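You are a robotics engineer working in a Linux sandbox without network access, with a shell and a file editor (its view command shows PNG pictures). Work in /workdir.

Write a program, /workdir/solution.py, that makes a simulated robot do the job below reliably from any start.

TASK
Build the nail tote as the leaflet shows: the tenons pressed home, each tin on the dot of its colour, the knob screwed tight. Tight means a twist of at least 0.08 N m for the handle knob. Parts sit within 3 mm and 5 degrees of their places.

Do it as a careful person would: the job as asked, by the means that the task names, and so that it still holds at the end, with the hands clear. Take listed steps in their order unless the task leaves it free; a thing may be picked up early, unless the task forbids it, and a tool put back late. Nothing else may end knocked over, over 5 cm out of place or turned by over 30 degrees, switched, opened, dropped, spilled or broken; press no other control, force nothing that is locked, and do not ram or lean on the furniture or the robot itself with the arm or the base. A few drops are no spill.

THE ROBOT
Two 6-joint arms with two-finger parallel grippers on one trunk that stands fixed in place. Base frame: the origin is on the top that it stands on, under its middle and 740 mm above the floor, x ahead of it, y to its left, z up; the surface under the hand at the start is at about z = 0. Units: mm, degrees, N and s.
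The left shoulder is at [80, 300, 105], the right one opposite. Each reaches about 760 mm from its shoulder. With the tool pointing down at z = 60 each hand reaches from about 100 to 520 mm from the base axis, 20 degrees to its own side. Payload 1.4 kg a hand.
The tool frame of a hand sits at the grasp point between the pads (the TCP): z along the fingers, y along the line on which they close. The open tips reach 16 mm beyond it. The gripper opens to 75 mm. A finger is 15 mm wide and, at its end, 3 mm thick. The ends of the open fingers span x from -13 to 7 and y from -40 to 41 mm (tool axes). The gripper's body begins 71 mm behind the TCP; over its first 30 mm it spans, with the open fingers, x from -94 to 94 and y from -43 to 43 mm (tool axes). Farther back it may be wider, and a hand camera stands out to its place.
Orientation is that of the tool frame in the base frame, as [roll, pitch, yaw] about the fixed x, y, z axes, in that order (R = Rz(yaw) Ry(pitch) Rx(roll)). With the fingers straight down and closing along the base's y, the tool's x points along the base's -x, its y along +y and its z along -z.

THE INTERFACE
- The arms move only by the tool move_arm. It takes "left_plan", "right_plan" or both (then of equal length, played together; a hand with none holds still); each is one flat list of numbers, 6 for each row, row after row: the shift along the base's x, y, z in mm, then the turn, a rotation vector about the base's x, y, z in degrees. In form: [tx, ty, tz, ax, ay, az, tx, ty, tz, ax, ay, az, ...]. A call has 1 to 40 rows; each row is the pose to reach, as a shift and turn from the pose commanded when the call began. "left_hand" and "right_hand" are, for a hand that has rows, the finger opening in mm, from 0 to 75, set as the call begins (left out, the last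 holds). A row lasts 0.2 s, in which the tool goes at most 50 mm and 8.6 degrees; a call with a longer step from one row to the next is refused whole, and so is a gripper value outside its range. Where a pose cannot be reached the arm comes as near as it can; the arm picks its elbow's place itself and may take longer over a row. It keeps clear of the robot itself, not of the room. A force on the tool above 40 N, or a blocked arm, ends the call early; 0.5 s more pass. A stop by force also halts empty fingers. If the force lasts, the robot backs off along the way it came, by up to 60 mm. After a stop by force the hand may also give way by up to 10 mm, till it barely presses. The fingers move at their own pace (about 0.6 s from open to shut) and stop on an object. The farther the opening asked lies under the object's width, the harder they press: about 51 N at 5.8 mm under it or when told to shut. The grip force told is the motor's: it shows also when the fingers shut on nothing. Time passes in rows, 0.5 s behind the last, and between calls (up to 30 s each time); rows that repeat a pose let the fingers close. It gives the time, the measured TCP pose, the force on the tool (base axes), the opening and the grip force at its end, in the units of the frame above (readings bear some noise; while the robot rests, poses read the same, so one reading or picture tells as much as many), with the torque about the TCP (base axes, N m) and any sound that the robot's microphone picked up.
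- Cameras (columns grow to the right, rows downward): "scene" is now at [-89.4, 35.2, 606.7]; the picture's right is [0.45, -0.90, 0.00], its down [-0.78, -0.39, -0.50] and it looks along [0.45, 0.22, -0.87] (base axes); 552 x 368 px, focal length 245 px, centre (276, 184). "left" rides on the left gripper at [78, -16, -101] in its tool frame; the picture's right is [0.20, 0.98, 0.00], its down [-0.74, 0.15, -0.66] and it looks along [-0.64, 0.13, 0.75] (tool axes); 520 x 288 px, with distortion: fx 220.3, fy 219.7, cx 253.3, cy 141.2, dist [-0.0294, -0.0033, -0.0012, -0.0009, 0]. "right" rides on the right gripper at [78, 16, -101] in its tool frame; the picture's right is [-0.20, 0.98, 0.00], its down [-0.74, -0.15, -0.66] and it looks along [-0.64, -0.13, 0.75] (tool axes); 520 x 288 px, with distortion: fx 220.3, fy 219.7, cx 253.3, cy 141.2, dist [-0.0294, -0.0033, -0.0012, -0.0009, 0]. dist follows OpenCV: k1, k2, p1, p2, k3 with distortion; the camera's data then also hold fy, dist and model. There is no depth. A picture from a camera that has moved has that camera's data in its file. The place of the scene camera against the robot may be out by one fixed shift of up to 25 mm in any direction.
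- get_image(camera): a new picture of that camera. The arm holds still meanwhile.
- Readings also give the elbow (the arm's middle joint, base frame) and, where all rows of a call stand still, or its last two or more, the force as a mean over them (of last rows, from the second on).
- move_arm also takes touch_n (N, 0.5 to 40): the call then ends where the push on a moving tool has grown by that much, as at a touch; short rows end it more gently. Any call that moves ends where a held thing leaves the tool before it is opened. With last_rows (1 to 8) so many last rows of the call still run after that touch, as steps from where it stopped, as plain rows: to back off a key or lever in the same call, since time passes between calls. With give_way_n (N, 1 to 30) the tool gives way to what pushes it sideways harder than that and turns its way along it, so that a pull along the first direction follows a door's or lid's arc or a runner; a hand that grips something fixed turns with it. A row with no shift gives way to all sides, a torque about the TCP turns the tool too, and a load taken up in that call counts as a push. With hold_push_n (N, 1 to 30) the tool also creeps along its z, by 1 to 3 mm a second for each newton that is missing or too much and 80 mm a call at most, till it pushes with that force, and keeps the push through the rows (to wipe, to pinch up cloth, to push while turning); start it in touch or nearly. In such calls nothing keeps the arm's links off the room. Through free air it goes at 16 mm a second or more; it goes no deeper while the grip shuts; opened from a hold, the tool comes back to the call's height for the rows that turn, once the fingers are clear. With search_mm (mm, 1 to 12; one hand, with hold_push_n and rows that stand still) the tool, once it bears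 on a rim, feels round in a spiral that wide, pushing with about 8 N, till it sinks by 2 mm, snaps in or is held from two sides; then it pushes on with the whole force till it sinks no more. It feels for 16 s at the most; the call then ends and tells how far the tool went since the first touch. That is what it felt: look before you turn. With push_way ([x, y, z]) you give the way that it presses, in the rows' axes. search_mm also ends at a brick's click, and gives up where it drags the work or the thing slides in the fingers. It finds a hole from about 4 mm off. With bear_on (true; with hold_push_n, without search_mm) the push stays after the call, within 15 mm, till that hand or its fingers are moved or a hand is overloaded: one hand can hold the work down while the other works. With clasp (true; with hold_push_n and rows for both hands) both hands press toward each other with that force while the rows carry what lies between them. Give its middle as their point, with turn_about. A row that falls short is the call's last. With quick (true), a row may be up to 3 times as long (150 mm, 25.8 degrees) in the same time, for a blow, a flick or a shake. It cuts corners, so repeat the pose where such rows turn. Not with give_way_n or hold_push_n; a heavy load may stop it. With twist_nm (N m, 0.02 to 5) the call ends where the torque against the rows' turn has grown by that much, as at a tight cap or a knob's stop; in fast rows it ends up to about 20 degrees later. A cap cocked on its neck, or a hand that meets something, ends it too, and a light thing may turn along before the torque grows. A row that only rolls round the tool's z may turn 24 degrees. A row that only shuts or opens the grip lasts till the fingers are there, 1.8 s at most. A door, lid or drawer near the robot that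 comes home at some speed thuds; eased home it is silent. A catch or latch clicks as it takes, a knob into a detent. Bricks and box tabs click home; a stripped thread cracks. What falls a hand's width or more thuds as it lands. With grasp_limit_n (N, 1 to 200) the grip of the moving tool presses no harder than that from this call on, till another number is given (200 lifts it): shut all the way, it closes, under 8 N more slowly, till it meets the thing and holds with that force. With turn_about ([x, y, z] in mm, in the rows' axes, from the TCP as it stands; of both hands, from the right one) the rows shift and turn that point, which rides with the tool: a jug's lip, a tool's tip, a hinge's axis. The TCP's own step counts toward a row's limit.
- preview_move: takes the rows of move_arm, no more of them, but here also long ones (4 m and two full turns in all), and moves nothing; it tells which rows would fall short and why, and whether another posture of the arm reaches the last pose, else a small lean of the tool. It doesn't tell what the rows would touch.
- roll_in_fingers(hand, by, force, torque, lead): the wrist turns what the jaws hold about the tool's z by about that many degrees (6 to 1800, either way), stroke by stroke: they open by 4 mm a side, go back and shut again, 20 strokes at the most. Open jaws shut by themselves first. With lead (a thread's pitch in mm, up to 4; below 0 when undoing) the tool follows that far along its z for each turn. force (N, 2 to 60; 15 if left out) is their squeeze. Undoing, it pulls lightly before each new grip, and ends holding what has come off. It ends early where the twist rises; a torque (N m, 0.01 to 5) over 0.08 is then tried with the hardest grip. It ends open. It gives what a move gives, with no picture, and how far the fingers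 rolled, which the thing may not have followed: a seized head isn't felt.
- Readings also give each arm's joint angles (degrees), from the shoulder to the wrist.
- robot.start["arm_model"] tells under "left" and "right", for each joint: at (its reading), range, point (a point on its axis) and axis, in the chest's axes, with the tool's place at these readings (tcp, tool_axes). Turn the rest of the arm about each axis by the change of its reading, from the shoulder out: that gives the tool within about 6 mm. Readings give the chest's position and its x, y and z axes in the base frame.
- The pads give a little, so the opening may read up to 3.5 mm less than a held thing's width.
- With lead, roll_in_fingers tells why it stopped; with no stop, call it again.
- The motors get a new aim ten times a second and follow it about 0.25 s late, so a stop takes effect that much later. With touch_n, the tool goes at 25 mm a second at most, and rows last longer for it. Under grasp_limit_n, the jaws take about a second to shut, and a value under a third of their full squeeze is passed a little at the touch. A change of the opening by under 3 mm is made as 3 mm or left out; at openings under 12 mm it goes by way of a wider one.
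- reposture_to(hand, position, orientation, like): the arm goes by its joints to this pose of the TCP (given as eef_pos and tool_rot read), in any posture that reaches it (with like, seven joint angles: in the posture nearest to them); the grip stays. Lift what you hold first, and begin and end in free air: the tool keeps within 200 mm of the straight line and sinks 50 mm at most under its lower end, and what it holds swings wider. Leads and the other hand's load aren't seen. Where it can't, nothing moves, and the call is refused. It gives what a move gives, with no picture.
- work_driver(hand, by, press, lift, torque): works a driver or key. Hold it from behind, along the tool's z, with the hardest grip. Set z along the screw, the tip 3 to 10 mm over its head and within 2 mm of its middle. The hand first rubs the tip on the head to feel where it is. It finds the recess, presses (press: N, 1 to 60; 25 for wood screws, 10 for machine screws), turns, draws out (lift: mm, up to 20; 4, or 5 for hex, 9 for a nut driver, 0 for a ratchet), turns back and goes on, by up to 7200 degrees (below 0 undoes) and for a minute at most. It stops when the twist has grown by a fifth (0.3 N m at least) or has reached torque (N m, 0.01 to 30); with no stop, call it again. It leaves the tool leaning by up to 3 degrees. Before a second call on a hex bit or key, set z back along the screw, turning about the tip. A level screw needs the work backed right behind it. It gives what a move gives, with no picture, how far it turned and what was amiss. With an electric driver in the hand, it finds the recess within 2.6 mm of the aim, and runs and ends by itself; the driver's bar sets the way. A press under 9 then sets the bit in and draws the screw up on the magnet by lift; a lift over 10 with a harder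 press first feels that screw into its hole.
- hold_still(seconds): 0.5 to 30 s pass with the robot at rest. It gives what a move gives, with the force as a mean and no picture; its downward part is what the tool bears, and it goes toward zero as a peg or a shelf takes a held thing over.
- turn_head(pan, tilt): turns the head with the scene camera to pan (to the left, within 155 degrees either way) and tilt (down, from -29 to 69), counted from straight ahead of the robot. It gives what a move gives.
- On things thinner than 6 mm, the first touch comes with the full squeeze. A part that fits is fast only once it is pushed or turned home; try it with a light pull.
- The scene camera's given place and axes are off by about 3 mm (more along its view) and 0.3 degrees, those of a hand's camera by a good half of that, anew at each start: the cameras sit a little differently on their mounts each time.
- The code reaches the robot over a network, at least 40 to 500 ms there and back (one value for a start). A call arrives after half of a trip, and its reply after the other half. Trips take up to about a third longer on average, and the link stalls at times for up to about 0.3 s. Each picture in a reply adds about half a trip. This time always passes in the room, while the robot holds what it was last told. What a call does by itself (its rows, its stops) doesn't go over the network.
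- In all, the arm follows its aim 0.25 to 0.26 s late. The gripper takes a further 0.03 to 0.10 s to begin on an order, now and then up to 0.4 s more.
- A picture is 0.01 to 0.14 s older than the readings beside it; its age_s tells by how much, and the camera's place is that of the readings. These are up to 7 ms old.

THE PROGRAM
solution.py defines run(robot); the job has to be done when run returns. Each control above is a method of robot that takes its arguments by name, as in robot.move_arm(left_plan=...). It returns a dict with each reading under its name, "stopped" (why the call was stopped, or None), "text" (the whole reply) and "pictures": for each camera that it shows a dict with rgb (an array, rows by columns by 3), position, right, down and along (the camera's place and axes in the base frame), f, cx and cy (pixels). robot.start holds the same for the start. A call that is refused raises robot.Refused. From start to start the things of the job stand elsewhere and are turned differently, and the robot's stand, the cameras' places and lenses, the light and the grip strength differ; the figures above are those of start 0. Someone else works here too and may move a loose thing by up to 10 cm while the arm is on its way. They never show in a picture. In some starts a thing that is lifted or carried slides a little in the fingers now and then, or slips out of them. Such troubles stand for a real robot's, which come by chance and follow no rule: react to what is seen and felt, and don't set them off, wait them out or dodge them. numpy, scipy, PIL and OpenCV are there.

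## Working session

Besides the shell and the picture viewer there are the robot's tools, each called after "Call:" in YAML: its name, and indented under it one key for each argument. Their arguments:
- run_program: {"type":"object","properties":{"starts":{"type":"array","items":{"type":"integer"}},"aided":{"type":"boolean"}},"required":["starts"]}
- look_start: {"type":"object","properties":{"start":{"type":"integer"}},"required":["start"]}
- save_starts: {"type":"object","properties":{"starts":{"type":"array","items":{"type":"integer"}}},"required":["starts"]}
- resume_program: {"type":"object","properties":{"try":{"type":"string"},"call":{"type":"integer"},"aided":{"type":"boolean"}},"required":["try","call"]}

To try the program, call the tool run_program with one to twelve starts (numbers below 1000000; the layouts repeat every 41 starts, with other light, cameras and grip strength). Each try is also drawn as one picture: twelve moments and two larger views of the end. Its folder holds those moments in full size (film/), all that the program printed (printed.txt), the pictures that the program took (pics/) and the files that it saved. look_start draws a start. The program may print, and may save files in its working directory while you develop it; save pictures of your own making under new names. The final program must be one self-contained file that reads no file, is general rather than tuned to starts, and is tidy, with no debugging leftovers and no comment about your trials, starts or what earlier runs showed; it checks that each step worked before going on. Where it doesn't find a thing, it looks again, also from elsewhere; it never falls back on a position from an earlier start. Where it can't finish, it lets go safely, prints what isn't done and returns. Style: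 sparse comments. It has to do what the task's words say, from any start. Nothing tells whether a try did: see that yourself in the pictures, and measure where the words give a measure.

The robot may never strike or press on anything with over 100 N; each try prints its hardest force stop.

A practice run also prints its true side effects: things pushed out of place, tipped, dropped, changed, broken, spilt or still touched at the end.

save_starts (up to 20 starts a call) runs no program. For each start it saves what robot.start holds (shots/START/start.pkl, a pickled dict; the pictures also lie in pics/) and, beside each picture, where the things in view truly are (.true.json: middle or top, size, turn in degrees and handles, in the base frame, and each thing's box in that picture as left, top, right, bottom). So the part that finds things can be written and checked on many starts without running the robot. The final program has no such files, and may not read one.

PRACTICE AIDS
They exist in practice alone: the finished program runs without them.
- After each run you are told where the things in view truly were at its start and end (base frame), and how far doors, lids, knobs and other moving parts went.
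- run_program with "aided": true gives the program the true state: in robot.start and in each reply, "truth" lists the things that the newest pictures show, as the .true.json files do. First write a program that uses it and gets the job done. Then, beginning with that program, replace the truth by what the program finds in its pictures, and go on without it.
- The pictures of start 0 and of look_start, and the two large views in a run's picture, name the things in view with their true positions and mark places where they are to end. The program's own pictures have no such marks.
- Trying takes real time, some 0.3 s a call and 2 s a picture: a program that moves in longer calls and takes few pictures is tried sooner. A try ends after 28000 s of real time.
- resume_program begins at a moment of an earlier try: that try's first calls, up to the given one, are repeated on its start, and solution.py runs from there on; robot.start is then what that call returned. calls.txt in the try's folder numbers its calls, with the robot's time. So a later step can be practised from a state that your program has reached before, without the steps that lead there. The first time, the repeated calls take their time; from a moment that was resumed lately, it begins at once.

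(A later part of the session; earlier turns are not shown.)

```bash
cd /workdir/dev; cat src/d_world.py; cat hq.py; cat harness.py ex25.py
```

```text
# ---------------------------------------------------------------- what is known

class World:
    """A Kalman filter over the poses of all things and the errors of arms and cameras.

    Each node has six unknowns. A thing's pose is kept in the frame of its parent: the table (None),
    the floor of the tote, or the hand that holds it.
    """

    PLAY = np.array([0.2, 0.05, 0.0, 0.04, 0.13, 0.15])
    WOBBLE = np.array([0.15, 0.12, 0.12, 0.15, 0.2, 0.2])

    def __init__(self):
        self.index, self.P = {}, np.zeros((0, 0))
        self.value, self.parent, self.kind = {}, {}, {}
        self.joints, self.opening, self.mount, self.tone = {}, {}, {}, {}
        self.shunned, self.body = {side: [] for side in SIGN}, dict(BODY)
        self.put("head", np.eye(4), [11, 11, 11, 0, 0, 0])
        self.put("scene", np.eye(4), [2, 2, 4, 0.35, 0.35, 0.35])
        for side in SIGN:
            self.put(side + " base", np.eye(4), [14, 8, 3, 0.9, 0.9, 0.5])
            self.put(side + " camera", np.eye(4), [1.3, 1.3, 2.3, 0.15, 0.15, 0.15])
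            self.put(side + " zero", np.zeros(6), [0.8, 0.8, 1.2, 2.8, 1.8, 1.8])
            self.put(side + " wobble", np.zeros(6), self.WOBBLE)

    def put(self, name, value, sigma, parent=None, kind=None):
        if name not in self.index:
            self.index[name] = slice(len(self.P), len(self.P) + 6)
            self.P = np.pad(self.P, (0, 6))
        i = self.index[name]
        self.P[i], self.P[:, i] = 0, 0
        self.value[name], self.parent[name] = value, parent
        self.doubt(name, sigma)
        if kind:
            self.kind[name] = kind

    def doubt(self, name, sigma):
        i = self.index[name]
        self.P[i, i] += np.diag(np.square(sigma)) + 1e-6 * np.eye(6)

    def doubt_in_hand(self, name, sigma):
        """Adds doubt along and about the axes of the tool that holds the thing."""
        i, T = self.index[name], self.value[name]
        A = np.array([offset(inv(T) @ nudge(0.01 * e) @ T) / 0.01 for e in np.eye(6)]).T * sigma
        self.P[i, i] += A @ A.T

    def solids(self):
        things = [(name, SHAPES[kind], self.where(name)) for name, kind in self.kind.items()]
        return things + [(name, solid, self.where("racks") @ T) for name, solid, T in FIXTURES if "racks" in self.index]

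    def load(self, side):
        return next((name for name in self.kind if self.parent[name] == side), None)

    def arm_moved(self, side, q, lag, opening):
        """New joint readings: the part of the error that belongs to one posture fades."""
        joints = q + sag(side, q) - self.PLAY * np.tanh(3 * lag)
        if side in self.joints:
            moved = abs(joints - self.joints[side])
            keep = np.exp(-np.minimum(moved, 0.5) / 2 - moved.max() / 25)
            i = self.index[side + " wobble"]
            self.P[i] *= keep[:, None]
            self.P[:, i] *= keep
            self.doubt(side + " wobble", self.WOBBLE * np.sqrt(1 - keep ** 2))
            self.value[side + " wobble"] = self.value[side + " wobble"] * keep
        self.joints[side], self.opening[side] = joints, opening

    def base(self, side):
        at = shift(*arm_base(side))
        return at @ self.value[side + " base"] @ inv(at)

    def where(self, name):
        if name is None:
            return np.eye(4)
        if name in SIGN:
            return self.base(name) @ fk(name, self.joints[name] + self.value[name + " zero"]
                                        + self.value[name + " wobble"])
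        return self.where(self.parent[name]) @ self.value[name]

    def eye(self, view):
        if view.camera == "scene":
            return self.value["head"] @ view.read @ self.value["scene"]
        return self.where(view.camera) @ self.mount[view.camera] @ self.value[view.camera + " camera"]

    def chain(self, name):
        if name in SIGN:
            return [name + " base", name + " zero", name + " wobble"]
        return [name] + self.chain(self.parent[name]) if name else []

    def correct(self, name, d):
        v = self.value[name]
        self.value[name] = v + d if v.ndim == 1 else v @ nudge(d)

    def slope(self, nodes, function):
        """How a pose, given by function, shifts and turns for each unknown."""
        A, back = np.zeros((6, len(self.P))), inv(function())
        for name in set(nodes):
            kept = self.value[name]
            for k in range(6):
                self.correct(name, np.eye(6)[k] * 0.01)
                A[:, self.index[name].start + k] = offset(function() @ back) / 0.01
                self.value[name] = kept
        return A

    def outlines(self, view, names):
        back = inv(self.eye(view))
        blockers = [(solid, back @ T) for _, solid, T in self.solids()]
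        return {name: Outline(view, SHAPES[self.kind[name]], back @ self.where(name), blockers) for name in names}

    def observe(self, view, names, surprises=()):
        """Fits the edges of these things to the picture. Returns, for each, the share that matched.

        A surprise is a thing that may have moved more than the filter expects; it has to earn its place.
        """
        seen = {k: o for k, o in self.outlines(view, names).items() if o.weight.sum() > 6}
        if not seen:
            return {}
        calm, fits = self.P, [EdgeFit(self, view, seen)]
        for name in surprises:
            moved = [k for k in seen if name in self.chain(k)]
            if moved:
                self.P = calm.copy()
                self.unsettle(name, 5.0)
                fits.append(EdgeFit(self, view, seen))
                fits[-1].score -= 5 + 0.04 * sum(seen[k].weight.sum() for k in moved)
        self.P = calm
        return self.accept(max(fits, key=lambda fit: fit.score), 0.3)

    def unsettle(self, name, size):
        """A held thing may slide between the pads, any other on the table."""
        if self.parent[name] in SIGN:
            self.doubt_in_hand(name, size * np.array([1, 0.03, 1, 0.08, 0.8, 0.08]))
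        elif self.upright(name):
            self.doubt(name, size * np.array([1, 1, 0, 0, 0, 0.5]))
        else:
            self.doubt(name, size * np.array([1, 1, 1, 0.4, 0.4, 0.4]))

    def upright(self, name):
        return self.where(name)[2, 2] > 0.995

    def lay(self, name, T, sigma):
        """Takes a thing to rest at about this pose. A round one gets its y axis level."""
        shape, rest = SHAPES[self.kind[name]], RESTS[self.kind[name]][0]
        if isinstance(shape, Lathe):
            axis = (T @ shape.frame)[:3, 2]
            T = pose(Rz(heading(axis)) @ Ry(heading(np.array([axis[2], norm(axis[:2])]))), T[:3, 3]) @ shape.back
        if T[2, 2] > 0.997 and abs(T[2, 3] - rest[2, 3]) < 3:
            self.put(name, pose(Rz(heading(T[:, 0])), [*T[:2, 3], 0]) @ rest, [sigma, sigma, 0.1, 0.1, 0.1, sigma / 2])
        else:
            self.put(name, T, [sigma] * 3 + [sigma / 2] * 3)

    def observe_fingers(self, view):
        """Finds how a hand's camera sits on its mount. The view must not be masked yet."""
        side = view.camera
        fingers = FingerOutline(self.opening[side], inv(self.eye(view)) @ self.where(side))
        return self.accept(EdgeFit(self, view, {side: fingers}), 0.4)

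    def accept(self, fit, least):
        if fit.cover < least:
            return {}
        for name, i in self.index.items():
            self.correct(name, fit.root[i] @ fit.z)
        P = fit.P - fit.root @ (np.eye(len(fit.z)) - np.linalg.inv(fit.H)) @ fit.root.T
        self.P = (P + P.T) / 2
        return fit.shares


class EdgeFit:
    """Moves the outlines of some things onto the edges of one picture, as far as the filter allows."""

    def __init__(self, world, view, seen):
        self.view, self.P = view, world.P
        own = ["head", "scene"] if view.camera == "scene" else world.chain(view.camera) + [view.camera + " camera"]
        A = np.vstack([world.slope(own + world.chain(k), lambda k=k: inv(world.eye(view)) @ world.where(k))
                       for k in seen])
        variance, axes = np.linalg.eigh(A @ world.P @ A.T)
        use = variance > 1e-7
        self.root = world.P @ A.T @ axes[:, use] / np.sqrt(variance[use])
        self.moves = (A @ self.root).reshape(len(seen), 6, -1)
        self.owner = np.concatenate([np.full(len(o.weight), k) for k, o in enumerate(seen.values())])
        self.points, self.ahead, self.weight = (np.concatenate([getattr(o, field) for o in seen.values()])
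                                                for field in ("points", "ahead", "weight"))
        starts, reach = self.guesses()
        self.score, self.z, match, self.H = max((self.descend(z, reach) for z in starts), key=lambda r: r[0])
        self.cover = np.average(match, weights=self.weight)
        self.shares = {name: np.average(match[self.owner == k], weights=self.weight[self.owner == k])
                       for k, name in enumerate(seen)}

    def project(self, z):
        """Pixels, edge normals and the pixels' slopes against z."""
        P, Q = self.points.copy(), self.ahead.copy()
        for k, move in enumerate(self.moves):
            i, T = self.owner == k, nudge(move @ z)
            P[i], Q[i] = apply(T, P[i]), apply(T, Q[i])
        uv = self.view.pixel(P)
        normal = unit(self.view.pixel(Q) - uv)[:, ::-1] * [-1, 1]
        D = np.stack([self.view.pixel(P + 0.1 * e) - uv for e in np.eye(3)], -1) / 0.1
        D = np.concatenate([D, np.radians(np.cross(P[:, None], D))], -1)
        return uv, normal, D @ self.moves[self.owner]

    def guesses(self):
        """Starting points: the best of a grid along the least certain directions, and how far off they may be."""
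        calm = np.zeros(self.root.shape[1])
        _, normal, D = self.project(calm)
        J = (D * normal[..., None]).sum(1)
        variance, axes = np.linalg.eigh(J.T @ (J * self.weight[:, None]) / self.weight.sum())
        size, axes = np.sqrt(np.maximum(variance[::-1], 1e-9)), axes[:, ::-1]
        wide = min(int((size > 1.2).sum()), 3)
        if not wide:
            return [calm], float(np.clip(3 * norm(size), 2, 5))
        step, rest = max(1.5, np.prod(6 * size[:wide] / 3500 ** (1 / wide)) ** (1 / wide)), norm(size[wide:])
        ticks = [np.arange(-np.ceil(3 * s / step), np.ceil(3 * s / step) + 1) * step / s for s in size[:wide]]
        grid = np.array(list(itertools.product(*ticks)))
        grid = grid[norm(grid) < 3.8]
        scores, found = self.scores(calm, grid @ axes[:, :wide].T, np.clip(round(max(step / 1.5, rest)), 1, 4)), []
        random = np.random.default_rng(0)
        for _ in range(30 if rest > 2 else 4):
            k = scores.argmax()
            score, z = scores[k], axes[:, :wide] @ grid[k]
            scores[norm((grid - grid[k]) * size[:wide]) < 2.2 * step] = -9
            for spread in (4, 3, 2, 1) if rest > 2 else ():
                steps = np.r_[[calm], random.normal(size=(400, len(size))) * spread / np.maximum(size, 4) @ axes.T]
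                near = self.scores(z, steps, min(spread, 3))
                score, z = near.max(), z + steps[near.argmax()]
            found.append((score, z))
        starts = [z for _, z in sorted(found, key=lambda f: -f[0])[:4]]
        return [calm] + starts, 5.0 if rest > 2 else float(np.clip(2 * max(step, rest) + 1, 3, 10))

    def scores(self, z, steps, blur):
        """Roughly how well the edges match after each of these steps from z."""
        i = np.unique(np.searchsorted(np.cumsum(self.weight), np.linspace(0, self.weight.sum() - 0.01, 300)))
        uv, normal, D = (values[i] for values in self.project(z))
        match = self.view.edginess(uv + np.einsum("nak,gk->gna", D, steps), normal, float(blur))
        return match.mean(1) - 0.002 * norm(z + steps) ** 2

    def descend(self, z, reach):
        for reach in [r for r in (reach, reach / 1.6, reach / 2.5) if r > 1.7] + [1.5, 1.2]:
            uv, normal, D = self.project(z)
            J = (D * normal[..., None]).sum(1)
            place, strength = self.view.edges(uv, normal, np.ceil(reach) + 1)
            strength *= self.view.sample(self.view.free, uv)[:, None]
            start, rows = z, np.arange(len(uv))
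            for _ in range(3):
                miss = place - (J @ (z - start))[:, None]
                match = strength / (1 + (miss / (0.6 * reach)) ** 2) ** 2
                k = match.argmax(1)
                w = match[rows, k] * self.weight * 2.5 / max(1.0, reach / 1.5) ** 2
                H = J.T @ (J * w[:, None]) + np.eye(len(z))
                z = z + np.linalg.solve(H, J.T @ (w * miss[rows, k]) - z)
        return match[rows, k] @ self.weight - 0.4 * z @ z, z, match[rows, k], H


from lib import *
import sys,q26
from multiprocessing import Pool
def seeds_for(w,name,near):
    return [shift(*near)]+([w.where('floor')@SEATS[name]] if name in SEATS else [])+([w.where('racks')@RACKED[name]] if name in RACKED else [])
# run, name, near, pics, true middle (filter's frame), tilt
CASES=[('052_start0','cross 1',[205.6,238,92],[34,35,37],[213,295,30],0),
('052_start0','cross 2',[225.8,41,45.5],[51,52,54,56],[225,36,29],0),
('052_start1','cross 1',[243,114,54],[34,35,37,45,47],[209,207,15],69),
('052_start2','end 2',[341,193,151],[71,72,74,76],[366,378,38],89),
('052_start5','cross 2',[252.3,15.6,48.2],[38,39,41],[219,13,17],90),
('052_start8','cross 1',[251.4,197.1,86.5],[30,31,33],[303,249,28],90),
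('052_start10','cross 1',[241.2,100.6,67.4],[34,35,37],[259,224,4],90),
('049_start4','white',[231,-206,54],[100],[241,-209,20],90),
('049_start6','black',[324,11,94],[109,110],[386,-63,29],0),
('049_start16','side 2',[427,-1,156],[94,95,97],[451,18,18],93)]
for run,name,L in q26.cases('04*'):
    if name!='knob':
        t=[t for t in L[-1][1] if t['name']==q26.KEY.get(name.split()[0],name+' nail tin')]; t=min(t,key=lambda t:abs(t['tilt']-90)+norm(t['centre']-L[0][2][:3,3])/100)
        CASES.append((run,name,L[0][2][:3,3],[k for k,_,_ in L[:3]],t['centre'],t['tilt']))
for f in sorted(glob.glob('../runs/*/h[0-9]*.pkl')): CASES.append((f.split('/')[2],*pickle.load(open(f,'rb'))[:5]))
def go(i):
    run,name,near,pics,mid,tilt=CASES[i]; S=None; out=[]; t0=time.time(); near=np.array(near,float)
    for k in pics[:4]:
        w,v,names,_=replay(run,k); w.put(name,shift(0,0,-500),np.zeros(6)); w.observe(v,[n for n in names if n!=name])
        if S is None: S=Search(w,name); S.strew(near); seeds=seeds_for(w,name,near)
        S.world=w; S.add(v); T,s=S.at_rest(np.array(seeds)); seeds.append(T)
        e=norm(apply(T,S.shape.corners.mean(0))-mid); out.append('%s %.2f e%3.0f t%3.0f'%(v.camera[0],s,e,np.degrees(np.arccos(np.clip(T[2,2],-1,1)))))
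    w.lay(name,T,3); share=w.observe(v,[name]).get(name,0)
    print(i,run,name,'(t%d)'%tilt,' | '.join(out),'share %.2f'%share,'%.0fs'%(time.time()-t0),flush=True)
    im=overlay(w,v,[name],1,False); return im[40:328,:520] if v.camera=='scene' else im
if __name__=='__main__':
    cv2.setNumThreads(1)
    I=eval(sys.argv[1]) if len(sys.argv)>1 else range(len(CASES))
    with Pool(2) as p: ims=p.map(go,I,1)
    save(ims[:9],3)
DROP={}
_send2=Rig.send
def send(self,side,aims,opening=None,**k):
    name=self.world.load(side)
    if name in DROP and opening is None and sys._getframe(1).f_code.co_name=='follow':
        if DROP[name]<len(aims):
            n=DROP.pop(name); arm=self.arms[side]
            if n: _send2(self,side,aims[:n])
            _send2(self,side,aims[n:n+3],min(arm.opening+8,75))
            _send2(self,side,[arm.aim]*6,0)
            print('  caught again',name,arm.opening); aims=aims[n+3:] or [arm.aim]
        else: DROP[name]-=len(aims)
    return _send2(self,side,aims,opening,**k)
Rig.send=send
DROP={}
_send2=Rig.send
def send(self,side,aims,opening=None,**k):
    name=self.world.load(side)
    if name in DROP and opening is None and sys._getframe(1).f_code.co_name=='follow':
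        if DROP[name]<len(aims):
            n=DROP.pop(name); arm=self.arms[side]
            if n: _send2(self,side,aims[:n])
            _send2(self,side,aims[n:n+3],min(arm.opening+8,75))
            _send2(self,side,[arm.aim]*6,0)
            print('  caught again',name,arm.opening); aims=aims[n+3:] or [arm.aim]
        else: DROP[name]-=len(aims)
    return _send2(self,side,aims,opening,**k)
Rig.send=send
@guarded
def run(robot):
    job=Build(Counted(robot)); w=job.world; rng=np.random.default_rng(int(robot.start['pictures']['scene']['rgb'].sum()))
    try:
        for tag,step in job.steps():
            if tag.endswith('tin'): break
            if tag in SEATS and rng.random()<.6: DROP[tag]=int(rng.integers(3,17))
            ck(job,tag); job.attempt(step,6); DROP.clear()
        ck(job,'done'); print('>> DONE',job.rig.reply['clock'])
    finally:
        job.withdraw()
```

```bash
cd /workdir/dev; cat src/k_run.py; cat src/c_vision.py
```

```text
# ---------------------------------------------------------------- the whole job

class Build(Handle):
    oriented = False

    def get_bearings(self):
        """Finds everything, and from several views of it the errors of both arms."""
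        world, rig, pictures = self.world, self.rig, self.rig.robot.start["pictures"]
        for side in SIGN:
            world.observe_fingers(rig.view(side, pictures[side], False))
        rig.anchor()
        self.spot(rig.view("scene", pictures["scene"]), ["floor", "racks", *ROUND])
        self.find("floor", "racks", *ROUND)
        self.look_round()
        self.oriented = True

    def look_round(self, sides=tuple(SIGN)):
        """Shows each hand's camera the floor, until it has plainly matched in two views."""
        world = self.world
        for side in sides:
            matched = 0
            for view in VIEWS[side]:
                if matched < 2 and self.watch(side, [world.where("floor")[:3, 3]], *view):
                    picture, kept = self.rig.view(side), (dict(world.value), world.P)
                    if world.observe(picture, list(world.kind)).get("floor", 0) > 0.55:
                        Survey(world, picture)
                        matched += 1
                    else:
                        world.value, world.P = kept
            self.park(side)
            if not matched:
                raise Trouble(f"the {side} camera does not make out the floor")

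    def mislay(self, name):
        """Takes note that a thing is not where it was thought to be."""
        world = self.world
        if name not in self.missing:
            print(">> LOST", name, world.parent[name], "t", self.rig.reply["clock"], offset(world.where(name)))  #D
            seats = [world.where("floor") @ SEATS[name]] if name in SEATS else []
            racked = [world.where("racks") @ RACKED[name]] if name in RACKED else []
            self.missing[name] = world.where(name)[:3, 3], [world.where(name), *seats, *racked]
            world.put(name, shift(0, 0, -500), np.zeros(6))

    def free_hands(self):
        """Hands that carry nothing let go of what they grip and get out of the way."""
        world, rig = self.world, self.rig
        if self.knob_started and world.load("left") == "rod":
            self.leave_rod()
        for side in ("right", "left"):
            if not world.load(side):
                if side == "right" and self.knob_started and norm(rig.miss(side, self.knob_at(0, 0), self.knob_face())[:3]) < 25:
                    self.leave_knob()
                elif rig.busy(side):
                    self.release(side)
                self.park(side)

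    def recover(self):
        """After a trouble: looks at what the hands hold and at all loose things, and finds what is missing."""
        world = self.world
        self.free_hands()
        if "floor" not in self.missing:
            self.rig.take(self.rig.robot.turn_head(pan=10, tilt=60))
            if self.look("scene").get("floor", 0) < 0.35 and not world.parent["floor"]:
                world.unsettle("floor", 12.0)
                self.look("scene")
            survey = Survey(world, self.view)
            for name in self.loose():
                if name in ROUND and not survey.hidden(name) and not survey.shows(name):
                    self.mislay(name)
        for name, (near, seeds) in list(self.missing.items()):
            self.hunt(name, near, seeds)
            del self.missing[name]
            report(self, name)  #D

    def steps(self):
        yield "finding the parts", self.get_bearings
        yield "floor", self.set_floor
        for name in SEATS:
            yield name, functools.partial(self.fit_panel, name)
        for name in DOTS:
            yield name + " tin", functools.partial(self.set_tin, name)
        yield "tins on their dots", self.check_tins
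        yield "rod", self.fit_rod
        yield "knob", self.fit_knob

    def attempt(self, step, tries=12):
        for tried in range(tries):
            try:
                if tried and self.oriented:
                    self.recover()
                return step()
            except (Trouble, self.rig.robot.Refused) as trouble:
                print("  TROUBLE", str(trouble)[:70], NPIC[0], [(t.name, t.lineno) for t in traceback.extract_tb(trouble.__traceback__)][1:5])  #D
                if isinstance(trouble, Lost):
                    self.mislay(trouble.name)
                if tried == tries - 1:
                    raise

    def withdraw(self):
        """Lets go safely: what a hand holds is stood on the table or lowered onto what is under it."""
        world, rig = self.world, self.rig
        for side in ("right", "left"):
            name = world.load(side)
                if name and name != "floor" and not self.in_line(name):
                    self.move_aside(name, world.where("floor"))
                if world.load(side) and not self.in_line(name):
                    height = apply(world.where(name), SHAPES[world.kind[name]].bulk)[:, 2].min()
                    rig.line(side, raised(world.where(side), -height), 5, touch_n=6)
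                if world.load(side):
                    world.put(name, world.where(name), np.ones(6))
                    self.release(side)
            self.free_hands()


VIEWS = {"left": ((-40, 10, 230), (0, 30, 200), (-20, 20, 280), (-60, 30, 200), (10, 10, 240)),
         "right": ((75, 35, 260), (45, 20, 220), (60, 25, 300), (30, 35, 220), (80, 20, 230))}


def run(robot):
    job = Build(robot)
    steps = list(job.steps())
    try:
        while steps:
            job.attempt(steps[0][1])
            steps.pop(0)
    except Exception as trouble:
        print(f"Stopped: {trouble}. Not done:", ", ".join(label for label, _ in steps))
    job.withdraw()
# ---------------------------------------------------------------- pictures

class View:
    """One picture, with its lens and the camera's pose as it was read."""

    def __init__(self, camera, picture):
        self.camera, self.rgb = camera, np.ascontiguousarray(picture["rgb"])
        self.height, self.width = self.rgb.shape[:2]
        u, _, v = np.linalg.svd(np.array([picture[k] for k in ("right", "down", "along")], float).T)
        self.read = pose(u @ v, picture["position"])
        self.focal = np.array([picture["f"], picture.get("fy", picture["f"])], float)
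        self.centre = np.array([picture["cx"], picture["cy"]]) - 0.5
        self.lens = np.array(picture.get("dist", np.zeros(5)), float)
        self.image = self.rgb.astype(np.float32)
        self.image *= np.clip(150 / max(np.percentile(self.image.max(2), 60), 1), 0.8, 2.5)
        self.free = np.zeros((self.height, self.width), np.uint8)
        self.free[3:-3, 3:-3] = 1
        self.slopes = {}

    def pixel(self, P):
        xy = P[..., :2] / np.maximum(P[..., 2:], 1.0)
        x, y = xy[..., 0], xy[..., 1]
        k1, k2, p1, p2 = self.lens[:4]
        r = np.minimum(x * x + y * y, 2.6)
        gain = 1 + r * (k1 + r * k2)
        bent = [x * gain + 2 * p1 * x * y + p2 * (r + 2 * x * x), y * gain + 2 * p2 * x * y + p1 * (r + 2 * y * y)]
        return np.stack(bent, -1) * self.focal + self.centre

    def ray(self, uv):
        uv = np.asarray(uv, float)
        P = np.concatenate([(uv - self.centre) / self.focal, np.ones(uv.shape[:-1] + (1,))], -1)
        for _ in range(5):
            P[..., :2] += (uv - self.pixel(P)) / self.focal
        return P

    @staticmethod
    def sample(image, uv):
        n = uv.size // 2
        grid = np.resize(uv.astype(np.float32), (n // 100 + 1, 100, 2))
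        out = cv2.remap(image, grid, None, cv2.INTER_LINEAR, borderMode=cv2.BORDER_CONSTANT)
        return out.reshape(-1, *image.shape[2:])[:n].reshape(uv.shape[:-1] + image.shape[2:])

    def mask(self, P):
        """Leaves out what lies behind the hull of these points, given in the camera's axes."""
        if P[:, 2].max() > 15:
            uv = self.pixel(np.maximum(P, [-np.inf, -np.inf, 15]))
            hull = cv2.convexHull(np.round(np.clip(uv, -3000, 3000)).astype(np.int32))
            cv2.fillConvexPoly(self.free, hull, 0)
            cv2.polylines(self.free, [hull], True, 0, 7)

    def edges(self, uv, normal, reach):
        """Places and strengths of the colour steps along each normal."""
        s = np.arange(-reach - 1, reach + 1.01, 0.5)
        line = uv[:, None] + normal[:, None] * s[:, None]
        across = normal[:, None, ::-1] * [-1, 1]
        profile = sum(self.sample(self.image, line + k * across) for k in (-1, 0, 1)) / 3
        step = norm(profile[:, 2:] - profile[:, :-2])
        a, b, c = step[:, :-2], step[:, 1:-1], step[:, 2:]
        peak = (b > a) & (b >= c) & (b > 7)
        place = s[2:-2] + peak * 0.25 * (a - c) / np.minimum(a - 2 * b + c, -1e-6)
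        return place, peak * np.minimum(b / 35, 1)

    def edginess(self, uv, normal, blur):
        """From 0 to 1: how plainly an edge with this normal runs near each pixel."""
        if blur not in self.slopes:
            smooth = cv2.GaussianBlur(self.image, (0, 0), 0.7)
            gx, gy = (cv2.Sobel(smooth, cv2.CV_32F, k, 1 - k) / 8 for k in (1, 0))
            xx, xy, yy = (gx * gx).sum(2), (gx * gy).sum(2), (gy * gy).sum(2)
            field = np.dstack([xx - yy, 2 * xy]) / (xx + yy + 150)[..., None] * self.free[..., None]
            self.slopes[blur] = cv2.GaussianBlur(field, (0, 0), blur)
        f = self.sample(self.slopes[blur], uv)
        nx, ny = normal[..., 0], normal[..., 1]
        return f[..., 0] * (nx * nx - ny * ny) + f[..., 1] * 2 * nx * ny


def gripper_hulls(opening):
    """Corner points of both fingers and of the gripper's body, in the tool frame."""
    finger = np.array([[6, 0, 16], [-7, 0, 16], [6, 3, 16], [-7, 3, 16], [7, 0, -66], [7, 26, -66], [7, 21, -44],
                       [-45, 0, -30], [-60, 0, -66], [-60, 20, -66]]) + [0, opening / 2, 0]
    body = [[x, y, z] for x in (-94, 8) for y in (-50, 50) for z in (-62, -85)]
    return [finger, finger * [1, -1, 1], np.array(body, float)]


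class FingerOutline:
    """The silhouette of a hand's fingers in its own camera, at the tool's pose T."""

    LINES = [([6.3, 3.1, 13], [6.2, 6.15, -4], 7), ([6.45, 9.05, -16], [6.5, 18.2, -38], 10),
             ([-9.6, -0.25, 10], [-36.5, 1.3, -20], 14), ([5.5, 0.5, 16.1], [5.5, 2.5, 16.1], 2)]

    def __init__(self, opening, T):
        rows = []
        for (a, b, n), s in itertools.product(self.LINES, (1, -1)):
            a, b = ((np.array(p) + [0, opening / 2, 0]) * [1, s, 1] for p in (a, b))
            rows += [np.r_[a + (b - a) * t, a + (b - a) * (t + 0.01)] for t in (np.arange(n) + 1) / (n + 1)]
        rows = np.array(rows)
        self.points, self.ahead, self.weight = apply(T, rows[:, :3]), apply(T, rows[:, 3:]), np.ones(len(rows))


class Outline:
    """The edge points of a shape that a camera can see, in the camera's axes."""

    def __init__(self, view, shape, T, blockers):
        look = inv(T)[:3, 3] - shape.points
        front1, front2 = (look * shape.n1).sum(1) > 0, (look * shape.n2).sum(1) > 0
        i = np.flatnonzero((front1 != front2) | (front1 & front2 & (shape.kind > 0)))
        P = apply(T, shape.points[i])
        ahead = P + shape.way[i] @ T[:3, :3].T * 0.2
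        uv = view.pixel(P)
        along = view.pixel(ahead) - uv
        normal = unit(along)[:, ::-1] * [-1, 1]
        spans = [abs(((view.pixel(P + w[i] @ T[:3, :3].T) - uv) * normal).sum(1)) for w in (shape.w1, shape.w2)]
        crease = front1[i] & front2[i] & (shape.kind[i] == 1)
        weight = np.minimum(norm(along) * 5 * shape.step[i] / 3, 1) * np.where(crease, 0.6, 1)
        keep = (P[:, 2] > 25) & ~(crease & (np.minimum(*spans) < 2.5)) & (weight > 0.05)
        rows = np.c_[P, ahead, weight][keep & (uv > 0).all(1) & (uv < [view.width, view.height]).all(1)]
        if len(rows):
            rows = rows[view.sample(view.free, view.pixel(rows[:, :3])) > 0]
        for solid, frame in blockers:
            if len(rows):
                back = inv(frame)
                rows = rows[~solid.hides(back[:3, 3], apply(back, rows[:, :3]))]
        self.points, self.ahead, self.weight = rows[:, :3], rows[:, 3:6], rows[:, 6]
```

```bash
cd /workdir/dev; cat lib.py; cat dbg.py; cat q26.py | head -30; time OMP_NUM_THREADS=1 OPENBLAS_NUM_THREADS=1 python3 hq.py '[0,1,2,3,4,5,6,7,8]'
```

```text
import glob,os,pickle,json,time
_d=os.path.dirname(os.path.abspath(__file__))
exec(compile(''.join(open(f).read() for f in sorted(glob.glob(_d+'/src/*.py'))),'all.py','exec'))
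np.set_printoptions(precision=2,suppress=True,linewidth=200)
def loadpic(f):
    d=json.load(open(f.replace('.png','.json'))); d['rgb']=cv2.imread(f)[...,::-1].copy(); return View(f.split('_')[-1][:-4],d)
def overlay(w,v,names,k=2,mask=True):
    im=cv2.resize(v.rgb,None,fx=k,fy=k,interpolation=cv2.INTER_CUBIC)
    if mask:
        for c in cv2.findContours(cv2.resize(v.free,None,fx=k,fy=k,interpolation=0),cv2.RETR_LIST,cv2.CHAIN_APPROX_NONE)[0]: cv2.polylines(im,[c],True,(255,0,255))
    for o in w.outlines(v,names).values():
        for u in v.pixel(o.points): cv2.circle(im,(int((u[0]+.5)*k),int((u[1]+.5)*k)),1 if k>2 else 0,(0,255,255),-1)
    return im if v.camera=='scene' else im[::-1,::-1]
def save(ims,cols=2,out='/tmp/a.png'):
    w=max(i.shape[1] for i in ims); h=max(i.shape[0] for i in ims); M=np.zeros((h*((len(ims)+cols-1)//cols),w*cols,3),np.uint8)
    for k,i in enumerate(ims): M[h*(k//cols):h*(k//cols)+i.shape[0],w*(k%cols):w*(k%cols)+i.shape[1]]=i
    cv2.imwrite(out,M[...,::-1])
def readpose(d,side):
    r,p,y=d[side+'_tool_rot']; return pose(Rz(y)@Ry(p)@Rx(r),d[side+'_eef_pos'])
def from_truth(w,truth,sig=.5):
    cnt={}
    for t in truth:
        n=t['name']; c=np.array(t['centre']); s=[sig,sig,.1,.1,.1,sig]
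        def num(k): cnt[k]=cnt.get(k,0)+1; return '%s %d'%(k,cnt[k])
        if n=='tote floor': w.put('floor',pose(Rz(t['yaw']),c+[0,0,7]),s,kind='floor')
        elif n=='long divider': w.put('long',pose(Rz(t['yaw']),c-[0,0,20]),s,kind='long')
        elif n=='tote side': w.put(num('side'),pose(Rz(t['yaw']),c-[0,0,20]),s,kind='side')
        elif n=='cross divider': w.put(num('cross'),pose(Rz(t['yaw']+90),c-[0,0,14]),s,kind='cross')
        elif n=='tote end': w.put(num('end'),pose(Rz(t['yaw']+90),c-[0,0,71]),s,kind='end')
        elif n=='handle rod': w.put('rod',pose(Rz(-90),c),[1,1,1,.1,.5,.5],kind='rod')
        elif n.endswith('tin'): w.put(n.split()[0],pose(p=c-[0,0,29]),s,kind='tin')
        elif n=='handle knob': w.put('knob',pose(p=c-[0,0,11]),s,kind='knob')

def replay(run,k):
    d,vd,png,names,a=pickle.load(open(glob.glob(f'/workdir/runs/{run}{"" if os.path.isdir("/workdir/runs/"+run) else "*"}/s%03d.pkl'%k)[0],'rb'))
    w=World(); w.__dict__.update(d); im=cv2.imdecode(png,-1); T=vd['read']
    v=View(vd['camera'],dict(rgb=im[...,:3],right=T[:3,0],down=T[:3,1],along=T[:3,2],position=T[:3,3],f=vd['focal'][0],fy=vd['focal'][1],cx=vd['centre'][0]+.5,cy=vd['centre'][1]+.5,dist=vd['lens']))
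    v.free=np.ascontiguousarray(im[...,3]); return w,v,names,a

# ---- development helpers
import pickle, time
np.set_printoptions(precision=1,suppress=True,linewidth=200)
NPIC=[0]; NERR=[0]; SNAP=[True]; VERB=[False]
def notes(r): return [l for l in r['text'].split('\n') if l and not l.startswith(('left_','right_','chest','head','clock','left joints','right joints'))]
def snap(w,v,names,tag=''):
    k=2; im=cv2.resize(v.rgb,None,fx=k,fy=k,interpolation=cv2.INTER_CUBIC)
    for o in w.outlines(v,names).values():
        for u in v.pixel(o.points): cv2.circle(im,(int((u[0]+.5)*k),int((u[1]+.5)*k)),0,(0,255,255),-1)
    cv2.imwrite('o%03d_%s.jpg'%(NPIC[0],v.camera[0]),(im if v.camera=='scene' else im[::-1,::-1])[...,::-1],[1,90])
_observe=World.observe
def observe(self,view,names,*a,**k):
    NPIC[0]+=1
    pickle.dump((self.__dict__,{n:v for n,v in view.__dict__.items() if n not in ('image','slopes','rgb','free')},cv2.imencode('.png',np.dstack([view.rgb,view.free]))[1],list(names),a),open('s%03d.pkl'%NPIC[0],'wb'))
    r=_observe(self,view,names,*a,**k); print('  see',NPIC[0],view.camera[0],' '.join('%s %.2f'%(n.replace(' ',''),v) for n,v in r.items()))
    if SNAP[0]: snap(self,view,names)
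    return r
World.observe=observe
_take=Rig.take
def take(self,reply):
    if reply.get('stopped') or ('heard' in reply['text'] and 'heard: snap' not in reply['text']) or 'reach' in reply['text'] or 'short' in reply['text']: 
        NERR[0]+=1; print('  !! t=%.0f'%reply['clock'],reply.get('stopped') or '',[n.replace('out of reach, approached as far as the arm can','')[:160] for n in notes(reply)])
        if NERR[0]>40: raise SystemError
    return _take(self,reply)
Rig.take=take
def from_truth(w,truth,sig=1.5):
    for t in truth:
        n=t['name']; c=np.array(t['centre']); s=[sig,sig,.1,.1,.1,sig]
        if n=='tote floor': w.put('floor',pose(Rz(t['yaw']),c+[0,0,7]),s,kind='floor')
        elif n=='long divider':
            w.put('racks',shift(c[0],c[1],0),[sig,sig,.1,.05,.05,.3])
            for m,T in RACKED.items(): w.put(m,T,[1,.7,.3,1.5,.1,.4],'racks',m.split()[0])
        elif n.endswith('tin'): w.put(n.split()[0],pose(p=c-[0,0,29]),s,kind='tin')
        elif n=='handle knob': w.put('knob',pose(p=c-[0,0,11]),s,kind='knob')
def calib(job):
    w=job.world; c=w.where('floor')[:3,3]
    for s,views in (('left',((-40,10,230),(0,30,200))),('right',((75,35,260),(45,20,220)))):
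        for yaw,tilt,d in views:
            job.watch(s,[c],yaw,tilt,d); job.look(s,*w.kind)
        job.park(s)
def begin(robot):
    job=Job(robot); rig,w=job.rig,job.world; from_truth(w,robot.start['truth'])
    for s in SIGN:
        w.observe_fingers(rig.view(s,robot.start['pictures'][s],False)); rig.anchor(s)
    return job,rig,w
import sys,atexit
_out=open('log.txt','w'); _print=print
def print(*a,**k):
    _print(*a,file=_out,flush=True,**k)
    if a and any(str(a[0]).lstrip().startswith(p) for p in ('TROUBLE','>>')): _print(' '.join(map(str,a))[:150 if '>>' in a[0] else 70])

import traceback
def guarded(f):
    def run(robot):
        try: f(robot)
        except Exception as e:
            print(traceback.format_exc()); _print('CRASH',repr(e)[:100],[ (t.name,t.lineno) for t in traceback.extract_tb(e.__traceback__)][-4:])
    return run
import glob
CALLS=[0]
class Counted:
    def __init__(s,r): s.r=r; s.start=r.start; s.Refused=r.Refused
    def __getattr__(s,k):
        f=getattr(s.r,k)
        def g(*a,**kw):
            CALLS[0]+=1; r=f(*a,**kw)
            if k=='get_image' and r.get('truth'):
                TRUTH[0]=r['truth']
                for t in r['truth']:
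                    if t['name'] not in ('tote side','tote end','cross divider'): LAST[t['name']]=t
            return r
        return g
def ck(job,tag):
    print('== CK',tag,'call',CALLS[0],'pic',NPIC[0],'t',job.rig.reply['clock'])
    extra={k:v for k,v in job.__dict__.items() if k not in ('rig','world','view','plans') and not callable(v)}
    extra['plans']={s:dict(p.__dict__,next=None,grasp=p.grasp.__dict__) for s,p in job.plans.items()}
    pickle.dump((job.world.__dict__,{s:a.__dict__ for s,a in job.rig.arms.items()},CALLS[0],extra),open('ck_%s.pkl'%tag.replace(' ',''),'wb'))
def restore(robot,run,tag):
    job=Build(Counted(robot)); d,arms,CALLS[0],extra=pickle.load(open(glob.glob('/workdir/runs/%s*/ck_%s.pkl'%(run,tag))[0],'rb'))
    job.world.__dict__.update(d); job.__dict__.update({k:v for k,v in extra.items() if k!='plans'})
    for s,p in extra.get('plans',{}).items():
        g=Grasp.__new__(Grasp); g.__dict__.update(p['grasp']); job.plans[s]=Plan(0); job.plans[s].__dict__.update(p,grasp=g)
    for s in arms: job.rig.arms[s].__dict__.update({k:v for k,v in arms[s].items() if k!='band'})
    return job,job.rig,job.world
_send=Rig.send; _fr=open('fric.pkl','wb')
def send(self,side,aims,*a,**k):
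    arm=self.arms[side]; q0=arm.q.copy(); st=(arm.friction.copy(),arm.bias.copy(),arm.aim); r=_send(self,side,aims,*a,**k)
    pickle.dump((side,q0,np.array(aims),arm.aim,arm.q,st,self.world.load(side),sys._getframe(1).f_code.co_name,sys._getframe(2).f_code.co_name,arm.force),_fr); _fr.flush(); return r
Rig.send=send
_grip=Rig.grip
def grip(self,side,opening,**k):
    r=_grip(self,side,opening,**k); print('  grip',side,opening,r,self.reply[side+'_grip_force']); 
    if VERB[0]: self.view(side)
    return r
Rig.grip=grip

TRUTH=[[]]; LAST={}
def check(job,tag):
    if 'handle knob' in LAST and 'tote end' in [t['name'] for t in TRUTH[0]]:
        w=job.world; k=np.array(LAST['handle knob']['centre']); e=min((np.array(t['centre']) for t in TRUTH[0] if t['name']=='tote end'),key=lambda c:norm(c-k))
        R=w.where('floor')[:3,:3]; est=apply(w.where('knob'),[0,0,11])-apply(w.where('end 1'),[0,0,71])
        print('  check',tag,NPIC[0],(est-(k-e))@R)
def verdict(job):
    job.rig.view('scene'); T=TRUTH[0]; F=[t for t in T if t['name']=='tote floor']
    if not F: return
    c=np.array(F[0]['centre']); R=job.world.where('floor')[:3,:3]; out=[]
    for t in T:
        p=(np.array(t['centre'])-c)@R-[0,0,7]; n=t['name']
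        if n.endswith('tin'): e=p-[*DOTS[n.split()[0]],29]
        elif n=='handle rod': e=p-[0,0,130]
        elif n=='handle knob': e=p-[114,0,130]
        elif n=='long divider': e=p-[0,0,20]
        elif n=='tote side': e=abs(p)-[0,58,20]
        elif n=='tote end': e=abs(p)-[96,0,71]
        elif n=='cross divider': e=abs(p)-[31,0,14]
        else: continue
        out.append('%s %.1f'%(n.split()[0 if n[0] not in 'ht' else 1][:3],norm(e)))
    print('>> verdict',' '.join(out))

def truth_of(job,name):
    key={'cross':'cross divider','end':'tote end','side':'tote side','long':'long divider','rod':'handle rod','knob':'handle knob','floor':'tote floor'}.get(name.split()[0],name+' nail tin')
    c=[t for t in TRUTH[0] if t['name']==key] or ([LAST[key]] if key in LAST else [])
    w=job.world; C=SHAPES[w.kind[name]].points; m=apply(w.where(name),(C.min(0)+C.max(0))/2)
    return m,(min(c,key=lambda t:norm(t['centre']-m)) if c else None)
def report(job,name):
    m,t=truth_of(job,name); T=job.world.where(name)
    print('>> found',name,m,'tilt %.0f'%np.degrees(np.arccos(np.clip(T[2,2],-1,1))),'t %.0f'%job.rig.reply['clock'],*((np.array(t['centre'])-m,t['tilt']) if t else ()))
from lib import *
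import sys,collections
KEY={'cross':'cross divider','end':'tote end','side':'tote side','long':'long divider','rod':'handle rod','knob':'handle knob','floor':'tote floor'}
def cases(pat='*'):
    for run in sorted(glob.glob(f'../runs/{pat}')):
        G=collections.OrderedDict()
        for f in sorted(glob.glob(run+'/d[0-9]*.pkl')):
            name,at,tr=pickle.load(open(f,'rb')); G.setdefault((name,tuple(at[:3,3])),[]).append((int(f[-7:-4]),tr,at))
        for (name,_),L in G.items(): yield os.path.basename(run),name,L
if __name__=='__main__':
  ims=[]
  for run,name,L in cases(sys.argv[1] if len(sys.argv)>1 else '*'):
    if name=='knob' and run<'049': continue
    at=L[0][2]; S=None; seeds=[at]; out=[]
    for k,tr,_ in L[:4]:
        w,v,_,_=replay(run,k)
        if S is None: S=Search(w,name)
        S.world=w; S.add(v); t0=time.time(); T,s=S.at_rest(at[:3,3],np.array(seeds)); seeds.append(T)
        mid=apply(T@S.shape.frame,S.shape.box.mean(0)); c=[t for t in tr if t['name']==KEY.get(name.split()[0],name+' nail tin')]
        t=min(c,key=lambda t:norm(t['centre']-mid)) if c else None
        out.append('%s %.2f e%.0f t%.0f/%s %.0fs'%(v.camera[0],s,norm(t['centre']-mid) if t else -1,np.degrees(np.arccos(T[2,2])),t and t['tilt'],time.time()-t0))
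    print(run,name,' | '.join(out),flush=True)
    w.value[name]=T; w.parent[name]=None; ims.append(overlay(w,v,[name],1,False))
  save(ims,3)
0 052_start0 cross 1 (t0) s 0.39 e245 t 49 | l 0.44 e 14 t 26 | r 0.47 e  1 t  1 share 0.71 26s
1 052_start0 cross 2 (t0) s 0.44 e117 t 47 | l 0.44 e123 t 52 | r 0.35 e124 t 46 | l 0.30 e139 t 48 share 0.00 39s
2 052_start1 cross 1 (t69) s 0.43 e236 t 56 | l 0.33 e245 t 51 | r 0.35 e261 t 42 | l 0.39 e  3 t 69 share 0.49 40s
3 052_start2 end 2 (t89) s 0.31 e 10 t 89 | l 0.40 e  7 t 89 | r 0.30 e  3 t 89 | l 0.25 e  4 t 89 share 0.50 48s
4 052_start5 cross 2 (t90) s 0.41 e212 t 53 | l 0.44 e  2 t 90 | r 0.52 e  2 t 90 share 0.65 25s
5 052_start8 cross 1 (t90) s 0.42 e225 t 54 | l 0.54 e  2 t 96 | r 0.56 e  1 t 89 share 0.61 25s
6 052_start10 cross 1 (t90) s 0.43 e190 t 49 | l 0.47 e  1 t 88 | r 0.47 e  1 t 90 share 0.61 25s
7 049_start4 white (t90) s 0.72 e  5 t109 share 0.44 6s
8 049_start6 black (t0) s 0.58 e  2 t  6 | l 0.41 e  1 t  6 share 0.00 16s
real	2m13.008s
user	4m3.553s
sys	0m4.655s
```

View /tmp/a.png

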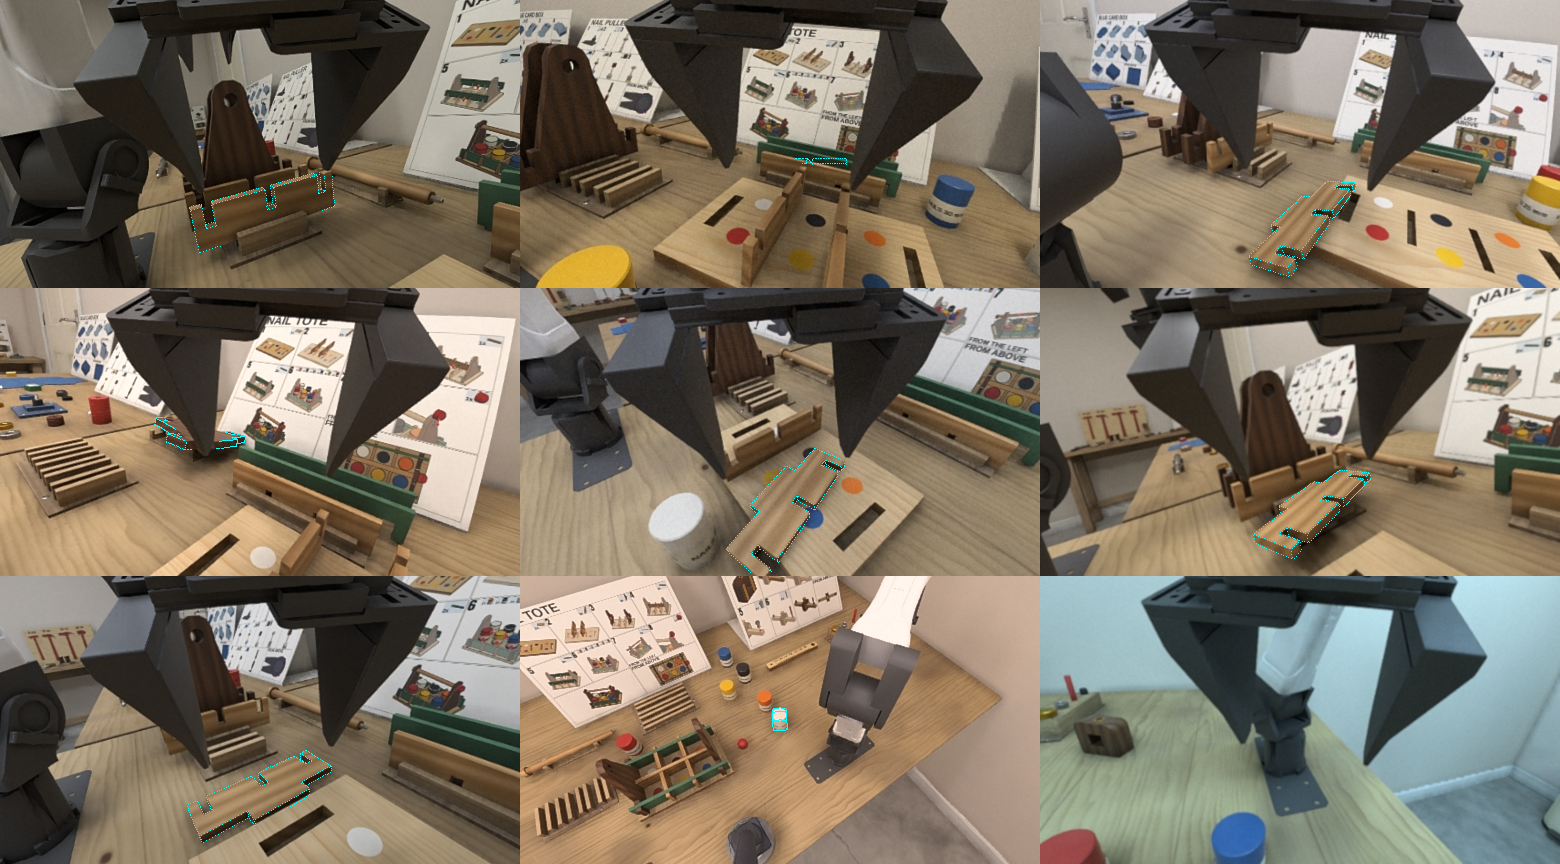

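```bash
cd /workdir/dev; cat sub.py; sed -n 60,164p src/b_shapes.py
```

```text
def sub(f,a,b):
    import glob
    p=glob.glob('/workdir/dev/src/'+f+'*')[0]; s=open(p).read(); assert s.count(a)==1,(f,a,s.count(a)); open(p,'w').write(s.replace(a,b))
def cut(f,a,b,new):
    "replace from the start of a up to (not including) b"
    import glob
    p=glob.glob('/workdir/dev/src/'+f+'*')[0]; s=open(p).read(); assert s.count(a)==1,(f,a,s.count(a)); i=s.index(a); j=s.index(b,i+len(a)) if b else len(s); open(p,'w').write(s[:i]+new+s[j:])
                n1, n2 = np.cross(unit(b - a), UP), np.cross(unit(c - b), UP)
                edges += [(a + z * UP, b + z * UP, n1, s * UP, s * (low - high) * UP, -15 * n1, 1)
                          for z, s in ((low, -1), (high, 1))]
                edges.append((b + low * UP, b + high * UP, n1, n2, a - b, c - b, n1 @ n2 < 0.8))
        edges += [(a + high * UP, b + high * UP, UP, UP, UP, UP, 2) for loop in marks for a, b, _ in self.runs(loop)]
        super().__init__(frame, [[*loops[0].min(0), low], [*loops[0].max(0), high]], loops, edges)

    @staticmethod
    def runs(loop):
        loop = np.c_[loop, np.zeros(len(loop))]
        return zip(loop, np.roll(loop, -1, 0), np.roll(loop, -2, 0))

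    def distance(self, P):
        P = apply(self.back, P)
        flat, tall = self.flat_distance(P[..., :2]), np.maximum(self.box[0, 2] - P[..., 2], P[..., 2] - self.box[1, 2])
        return np.where((flat > 0) & (tall > 0), np.hypot(flat, tall), np.maximum(flat, tall))


class Lathe(Solid):
    """A profile of (radius, z) turned about z; where it runs straight through a point, that ring is a mark."""

    def __init__(self, profile, frame=np.eye(4)):
        profile, edges = np.array(profile, float), []
        line = np.insert(profile, 1, 0, 1)
        before, after = Rz(-4.5), Rz(4.5)
        for a, b, c in zip(line, line[1:], line[2:]):
            n1, n2 = np.cross([0, 1, 0], unit(b - a)), np.cross([0, 1, 0], unit(c - b))
            kind = 2 if n1 @ n2 > 0.999 else n1 @ n2 < 0.6
            facet = [(before @ b, after @ b, n1, n2, a - b, c - b, kind)]
            facet += [(after @ b, after @ c, n2, after @ after @ n2, UP, UP, 0)] * int(c[0] > 0)
            edges += [(*(np.array(edge[:6]) @ R), edge[6]) for edge in facet for R in Rz(np.arange(0, 360, 9))]
        (radius, high), low = profile.max(0), profile[:, 1].min()
        super().__init__(frame, [[-radius, -radius, low], [radius, radius, high]],
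                         [np.r_[profile, profile[::-1] * [-1, 1]]], edges)

    def distance(self, P):
        P = apply(self.back, P)
        return self.flat_distance(np.stack([norm(P[..., :2]), P[..., 2]], -1))


def circle(r, x=0.0, y=0.0, n=40):
    a = np.arange(n) * 2 * np.pi / n
    return np.c_[x + r * np.cos(a), y + r * np.sin(a)]


def rectangle(w, h, x=0.0, y=0.0):
    return np.array([[-w, -h], [w, -h], [w, h], [-w, h]]) / 2 + [x, y]


def block(length, width, low, high):
    return Prism(rectangle(length, width), low, high)


def panel(half, thickness, holes=()):
    """An upright board, x along it and z up, from the right half of its outline."""
    outline = list(half) + [(-x, z) for x, z in half[::-1]]
    return Prism(outline, -thickness / 2, thickness / 2, pose(Rx(90)), holes)


def notch(x, width, mouth, way=1):
    a, b = x - way * width / 2, x + way * width / 2
    return [(a, mouth), (a, 20), (b, 20), (b, mouth)]


# The tote's own frame lies in the middle of the floor's top face, with x toward the knob.
FLOOR_TOP, CROSS_X, END_X, SIDE_Y, ROD_Z = 14.0, 31.0, 96.0, 58.0, 130.0
TIN_RADIUS, TIN_HEIGHT = 20.0, 58.0
DOTS = {"white": (-62.5, 29), "black": (0, 29), "orange": (62.5, 29),
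        "red": (-62.5, -29), "yellow": (0, -29), "blue": (62.5, -29)}
ROUND = (*DOTS, "knob")
SLOTS = [rectangle(width, 60, s * x) for x, width in ((CROSS_X, 8), (END_X, 12)) for s in (-1, 1)]
FOOT = [(30, -12), (30, 0), (72, 0), (72, 40)] + notch(SIDE_Y, 8.8, 40, -1)
SHAPES = {
    "floor": Prism(rectangle(235.5, 149.5), -FLOOR_TOP, 0, marks=[circle(11, *at, n=24) for at in DOTS.values()] + SLOTS),
    "cross": panel(FOOT + [(4.3, 40), (4.3, 20)], 8),
    "end": panel(FOOT + [(46, 40), (23, 120), (20, 144), (9, 154)], 12, [circle(8.5, 0, ROD_Z, 24)]),
    "long": panel(notch(CROSS_X, 8.8, 0) + [(89, 0), (89, 40)], 8),
    "side": panel(notch(CROSS_X, 8.8, 0) + notch(END_X, 12.8, 0) + [(115, 0), (115, 40)], 8),
    "rod": Lathe([(0, -113), (13, -113), (13, -103), (8, -103), (8, 102), (7, 103), (3.6, 103), (3.6, 111), (0, 113)],
                 pose(Ry(90))),
    "tin": Lathe([(0, 0), *((TIN_RADIUS, z) for z in (0, 10, 34.5, TIN_HEIGHT)), (0, TIN_HEIGHT)]),
    "knob": Lathe([(0, 0), (14, 0), (14, 12), (13.2, 15), (11.4, 17.6), (8.4, 19.9), (4.5, 21.4), (0, 22)]),
}

OWN_FEET = [("robot", block(64, 200, 0, 8), shift(60, y, 0)) for y in (-300, 300)]
OWN_FEET += [("robot", block(70, 70, 0, 130), shift(x, y, 0)) for x, y in ((60, -300), (60, 300), (-4, 0))]

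# How each kind can rest on the table: as the job takes it first, then tipped over.
RESTS = {"floor": [shift(0, 0, FLOOR_TOP)], "rod": [pose(Ry(1.4), [0, 0, 10.5])],
         "tin": [np.eye(4), pose(Ry(90), [-TIN_HEIGHT / 2, 0, TIN_RADIUS]), pose(Rx(180), [0, 0, TIN_HEIGHT])],
         "knob": [np.eye(4), pose(Ry(90), [-8, 0, 14]), pose(Rx(180), [0, 0, 22])],
         "cross": [shift(0, 0, 12), pose(Rx(90), [0, 14, 4])], "end": [shift(0, 0, 12), pose(Rx(90), [0, 60, 6])],
         "long": [np.eye(4), pose(Rx(90), [0, 20, 4])], "side": [np.eye(4), pose(Rx(90), [0, 20, 4])]}
WEIGHT = {"floor": 3.0, "end": 1.5, "tin": 1.5, "cross": 0.5, "long": 0.5, "side": 0.6}

# The racks and the leaflet stand together, in a frame at the middle of the long divider's rack.
RACKED = {"long": pose(Rz(-90), [0, 0, 4]), "side 1": pose(Rz(-90), [40, 0, 4]), "side 2": pose(Rz(-90), [80, 0, 4]),
          "cross 1": shift(-125, 207, 16), "cross 2": shift(-125, 249, 16), "end 1": shift(-125, 291, 16),
          "end 2": shift(-125, 333, 16), "rod": pose(Rz(-90), [24, 250, 22])}
FIXTURES = [("rails", block(122, 160, 0, 24), shift(40, 0, 0)), ("rails", block(100, 170, 0, 24), shift(-125, 270, 0)),
            ("cradle", panel([(55, 3), (55, 22), (65, 22), (65, 0)], 28), pose(Rz(90), [24, 255, 0])),
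            ("other kit", block(40, 230, 0, 30), shift(10, -450, 0)),
            ("other kit", block(260, 300, 0, 50), shift(-10, -660, 0))]
FIXTURES += [("board", block(40, width, 0, 320), pose(Ry(22), [134, y, -8]))
             for y, width in ((15, 430), (-565, 440), (600, 440))]
```

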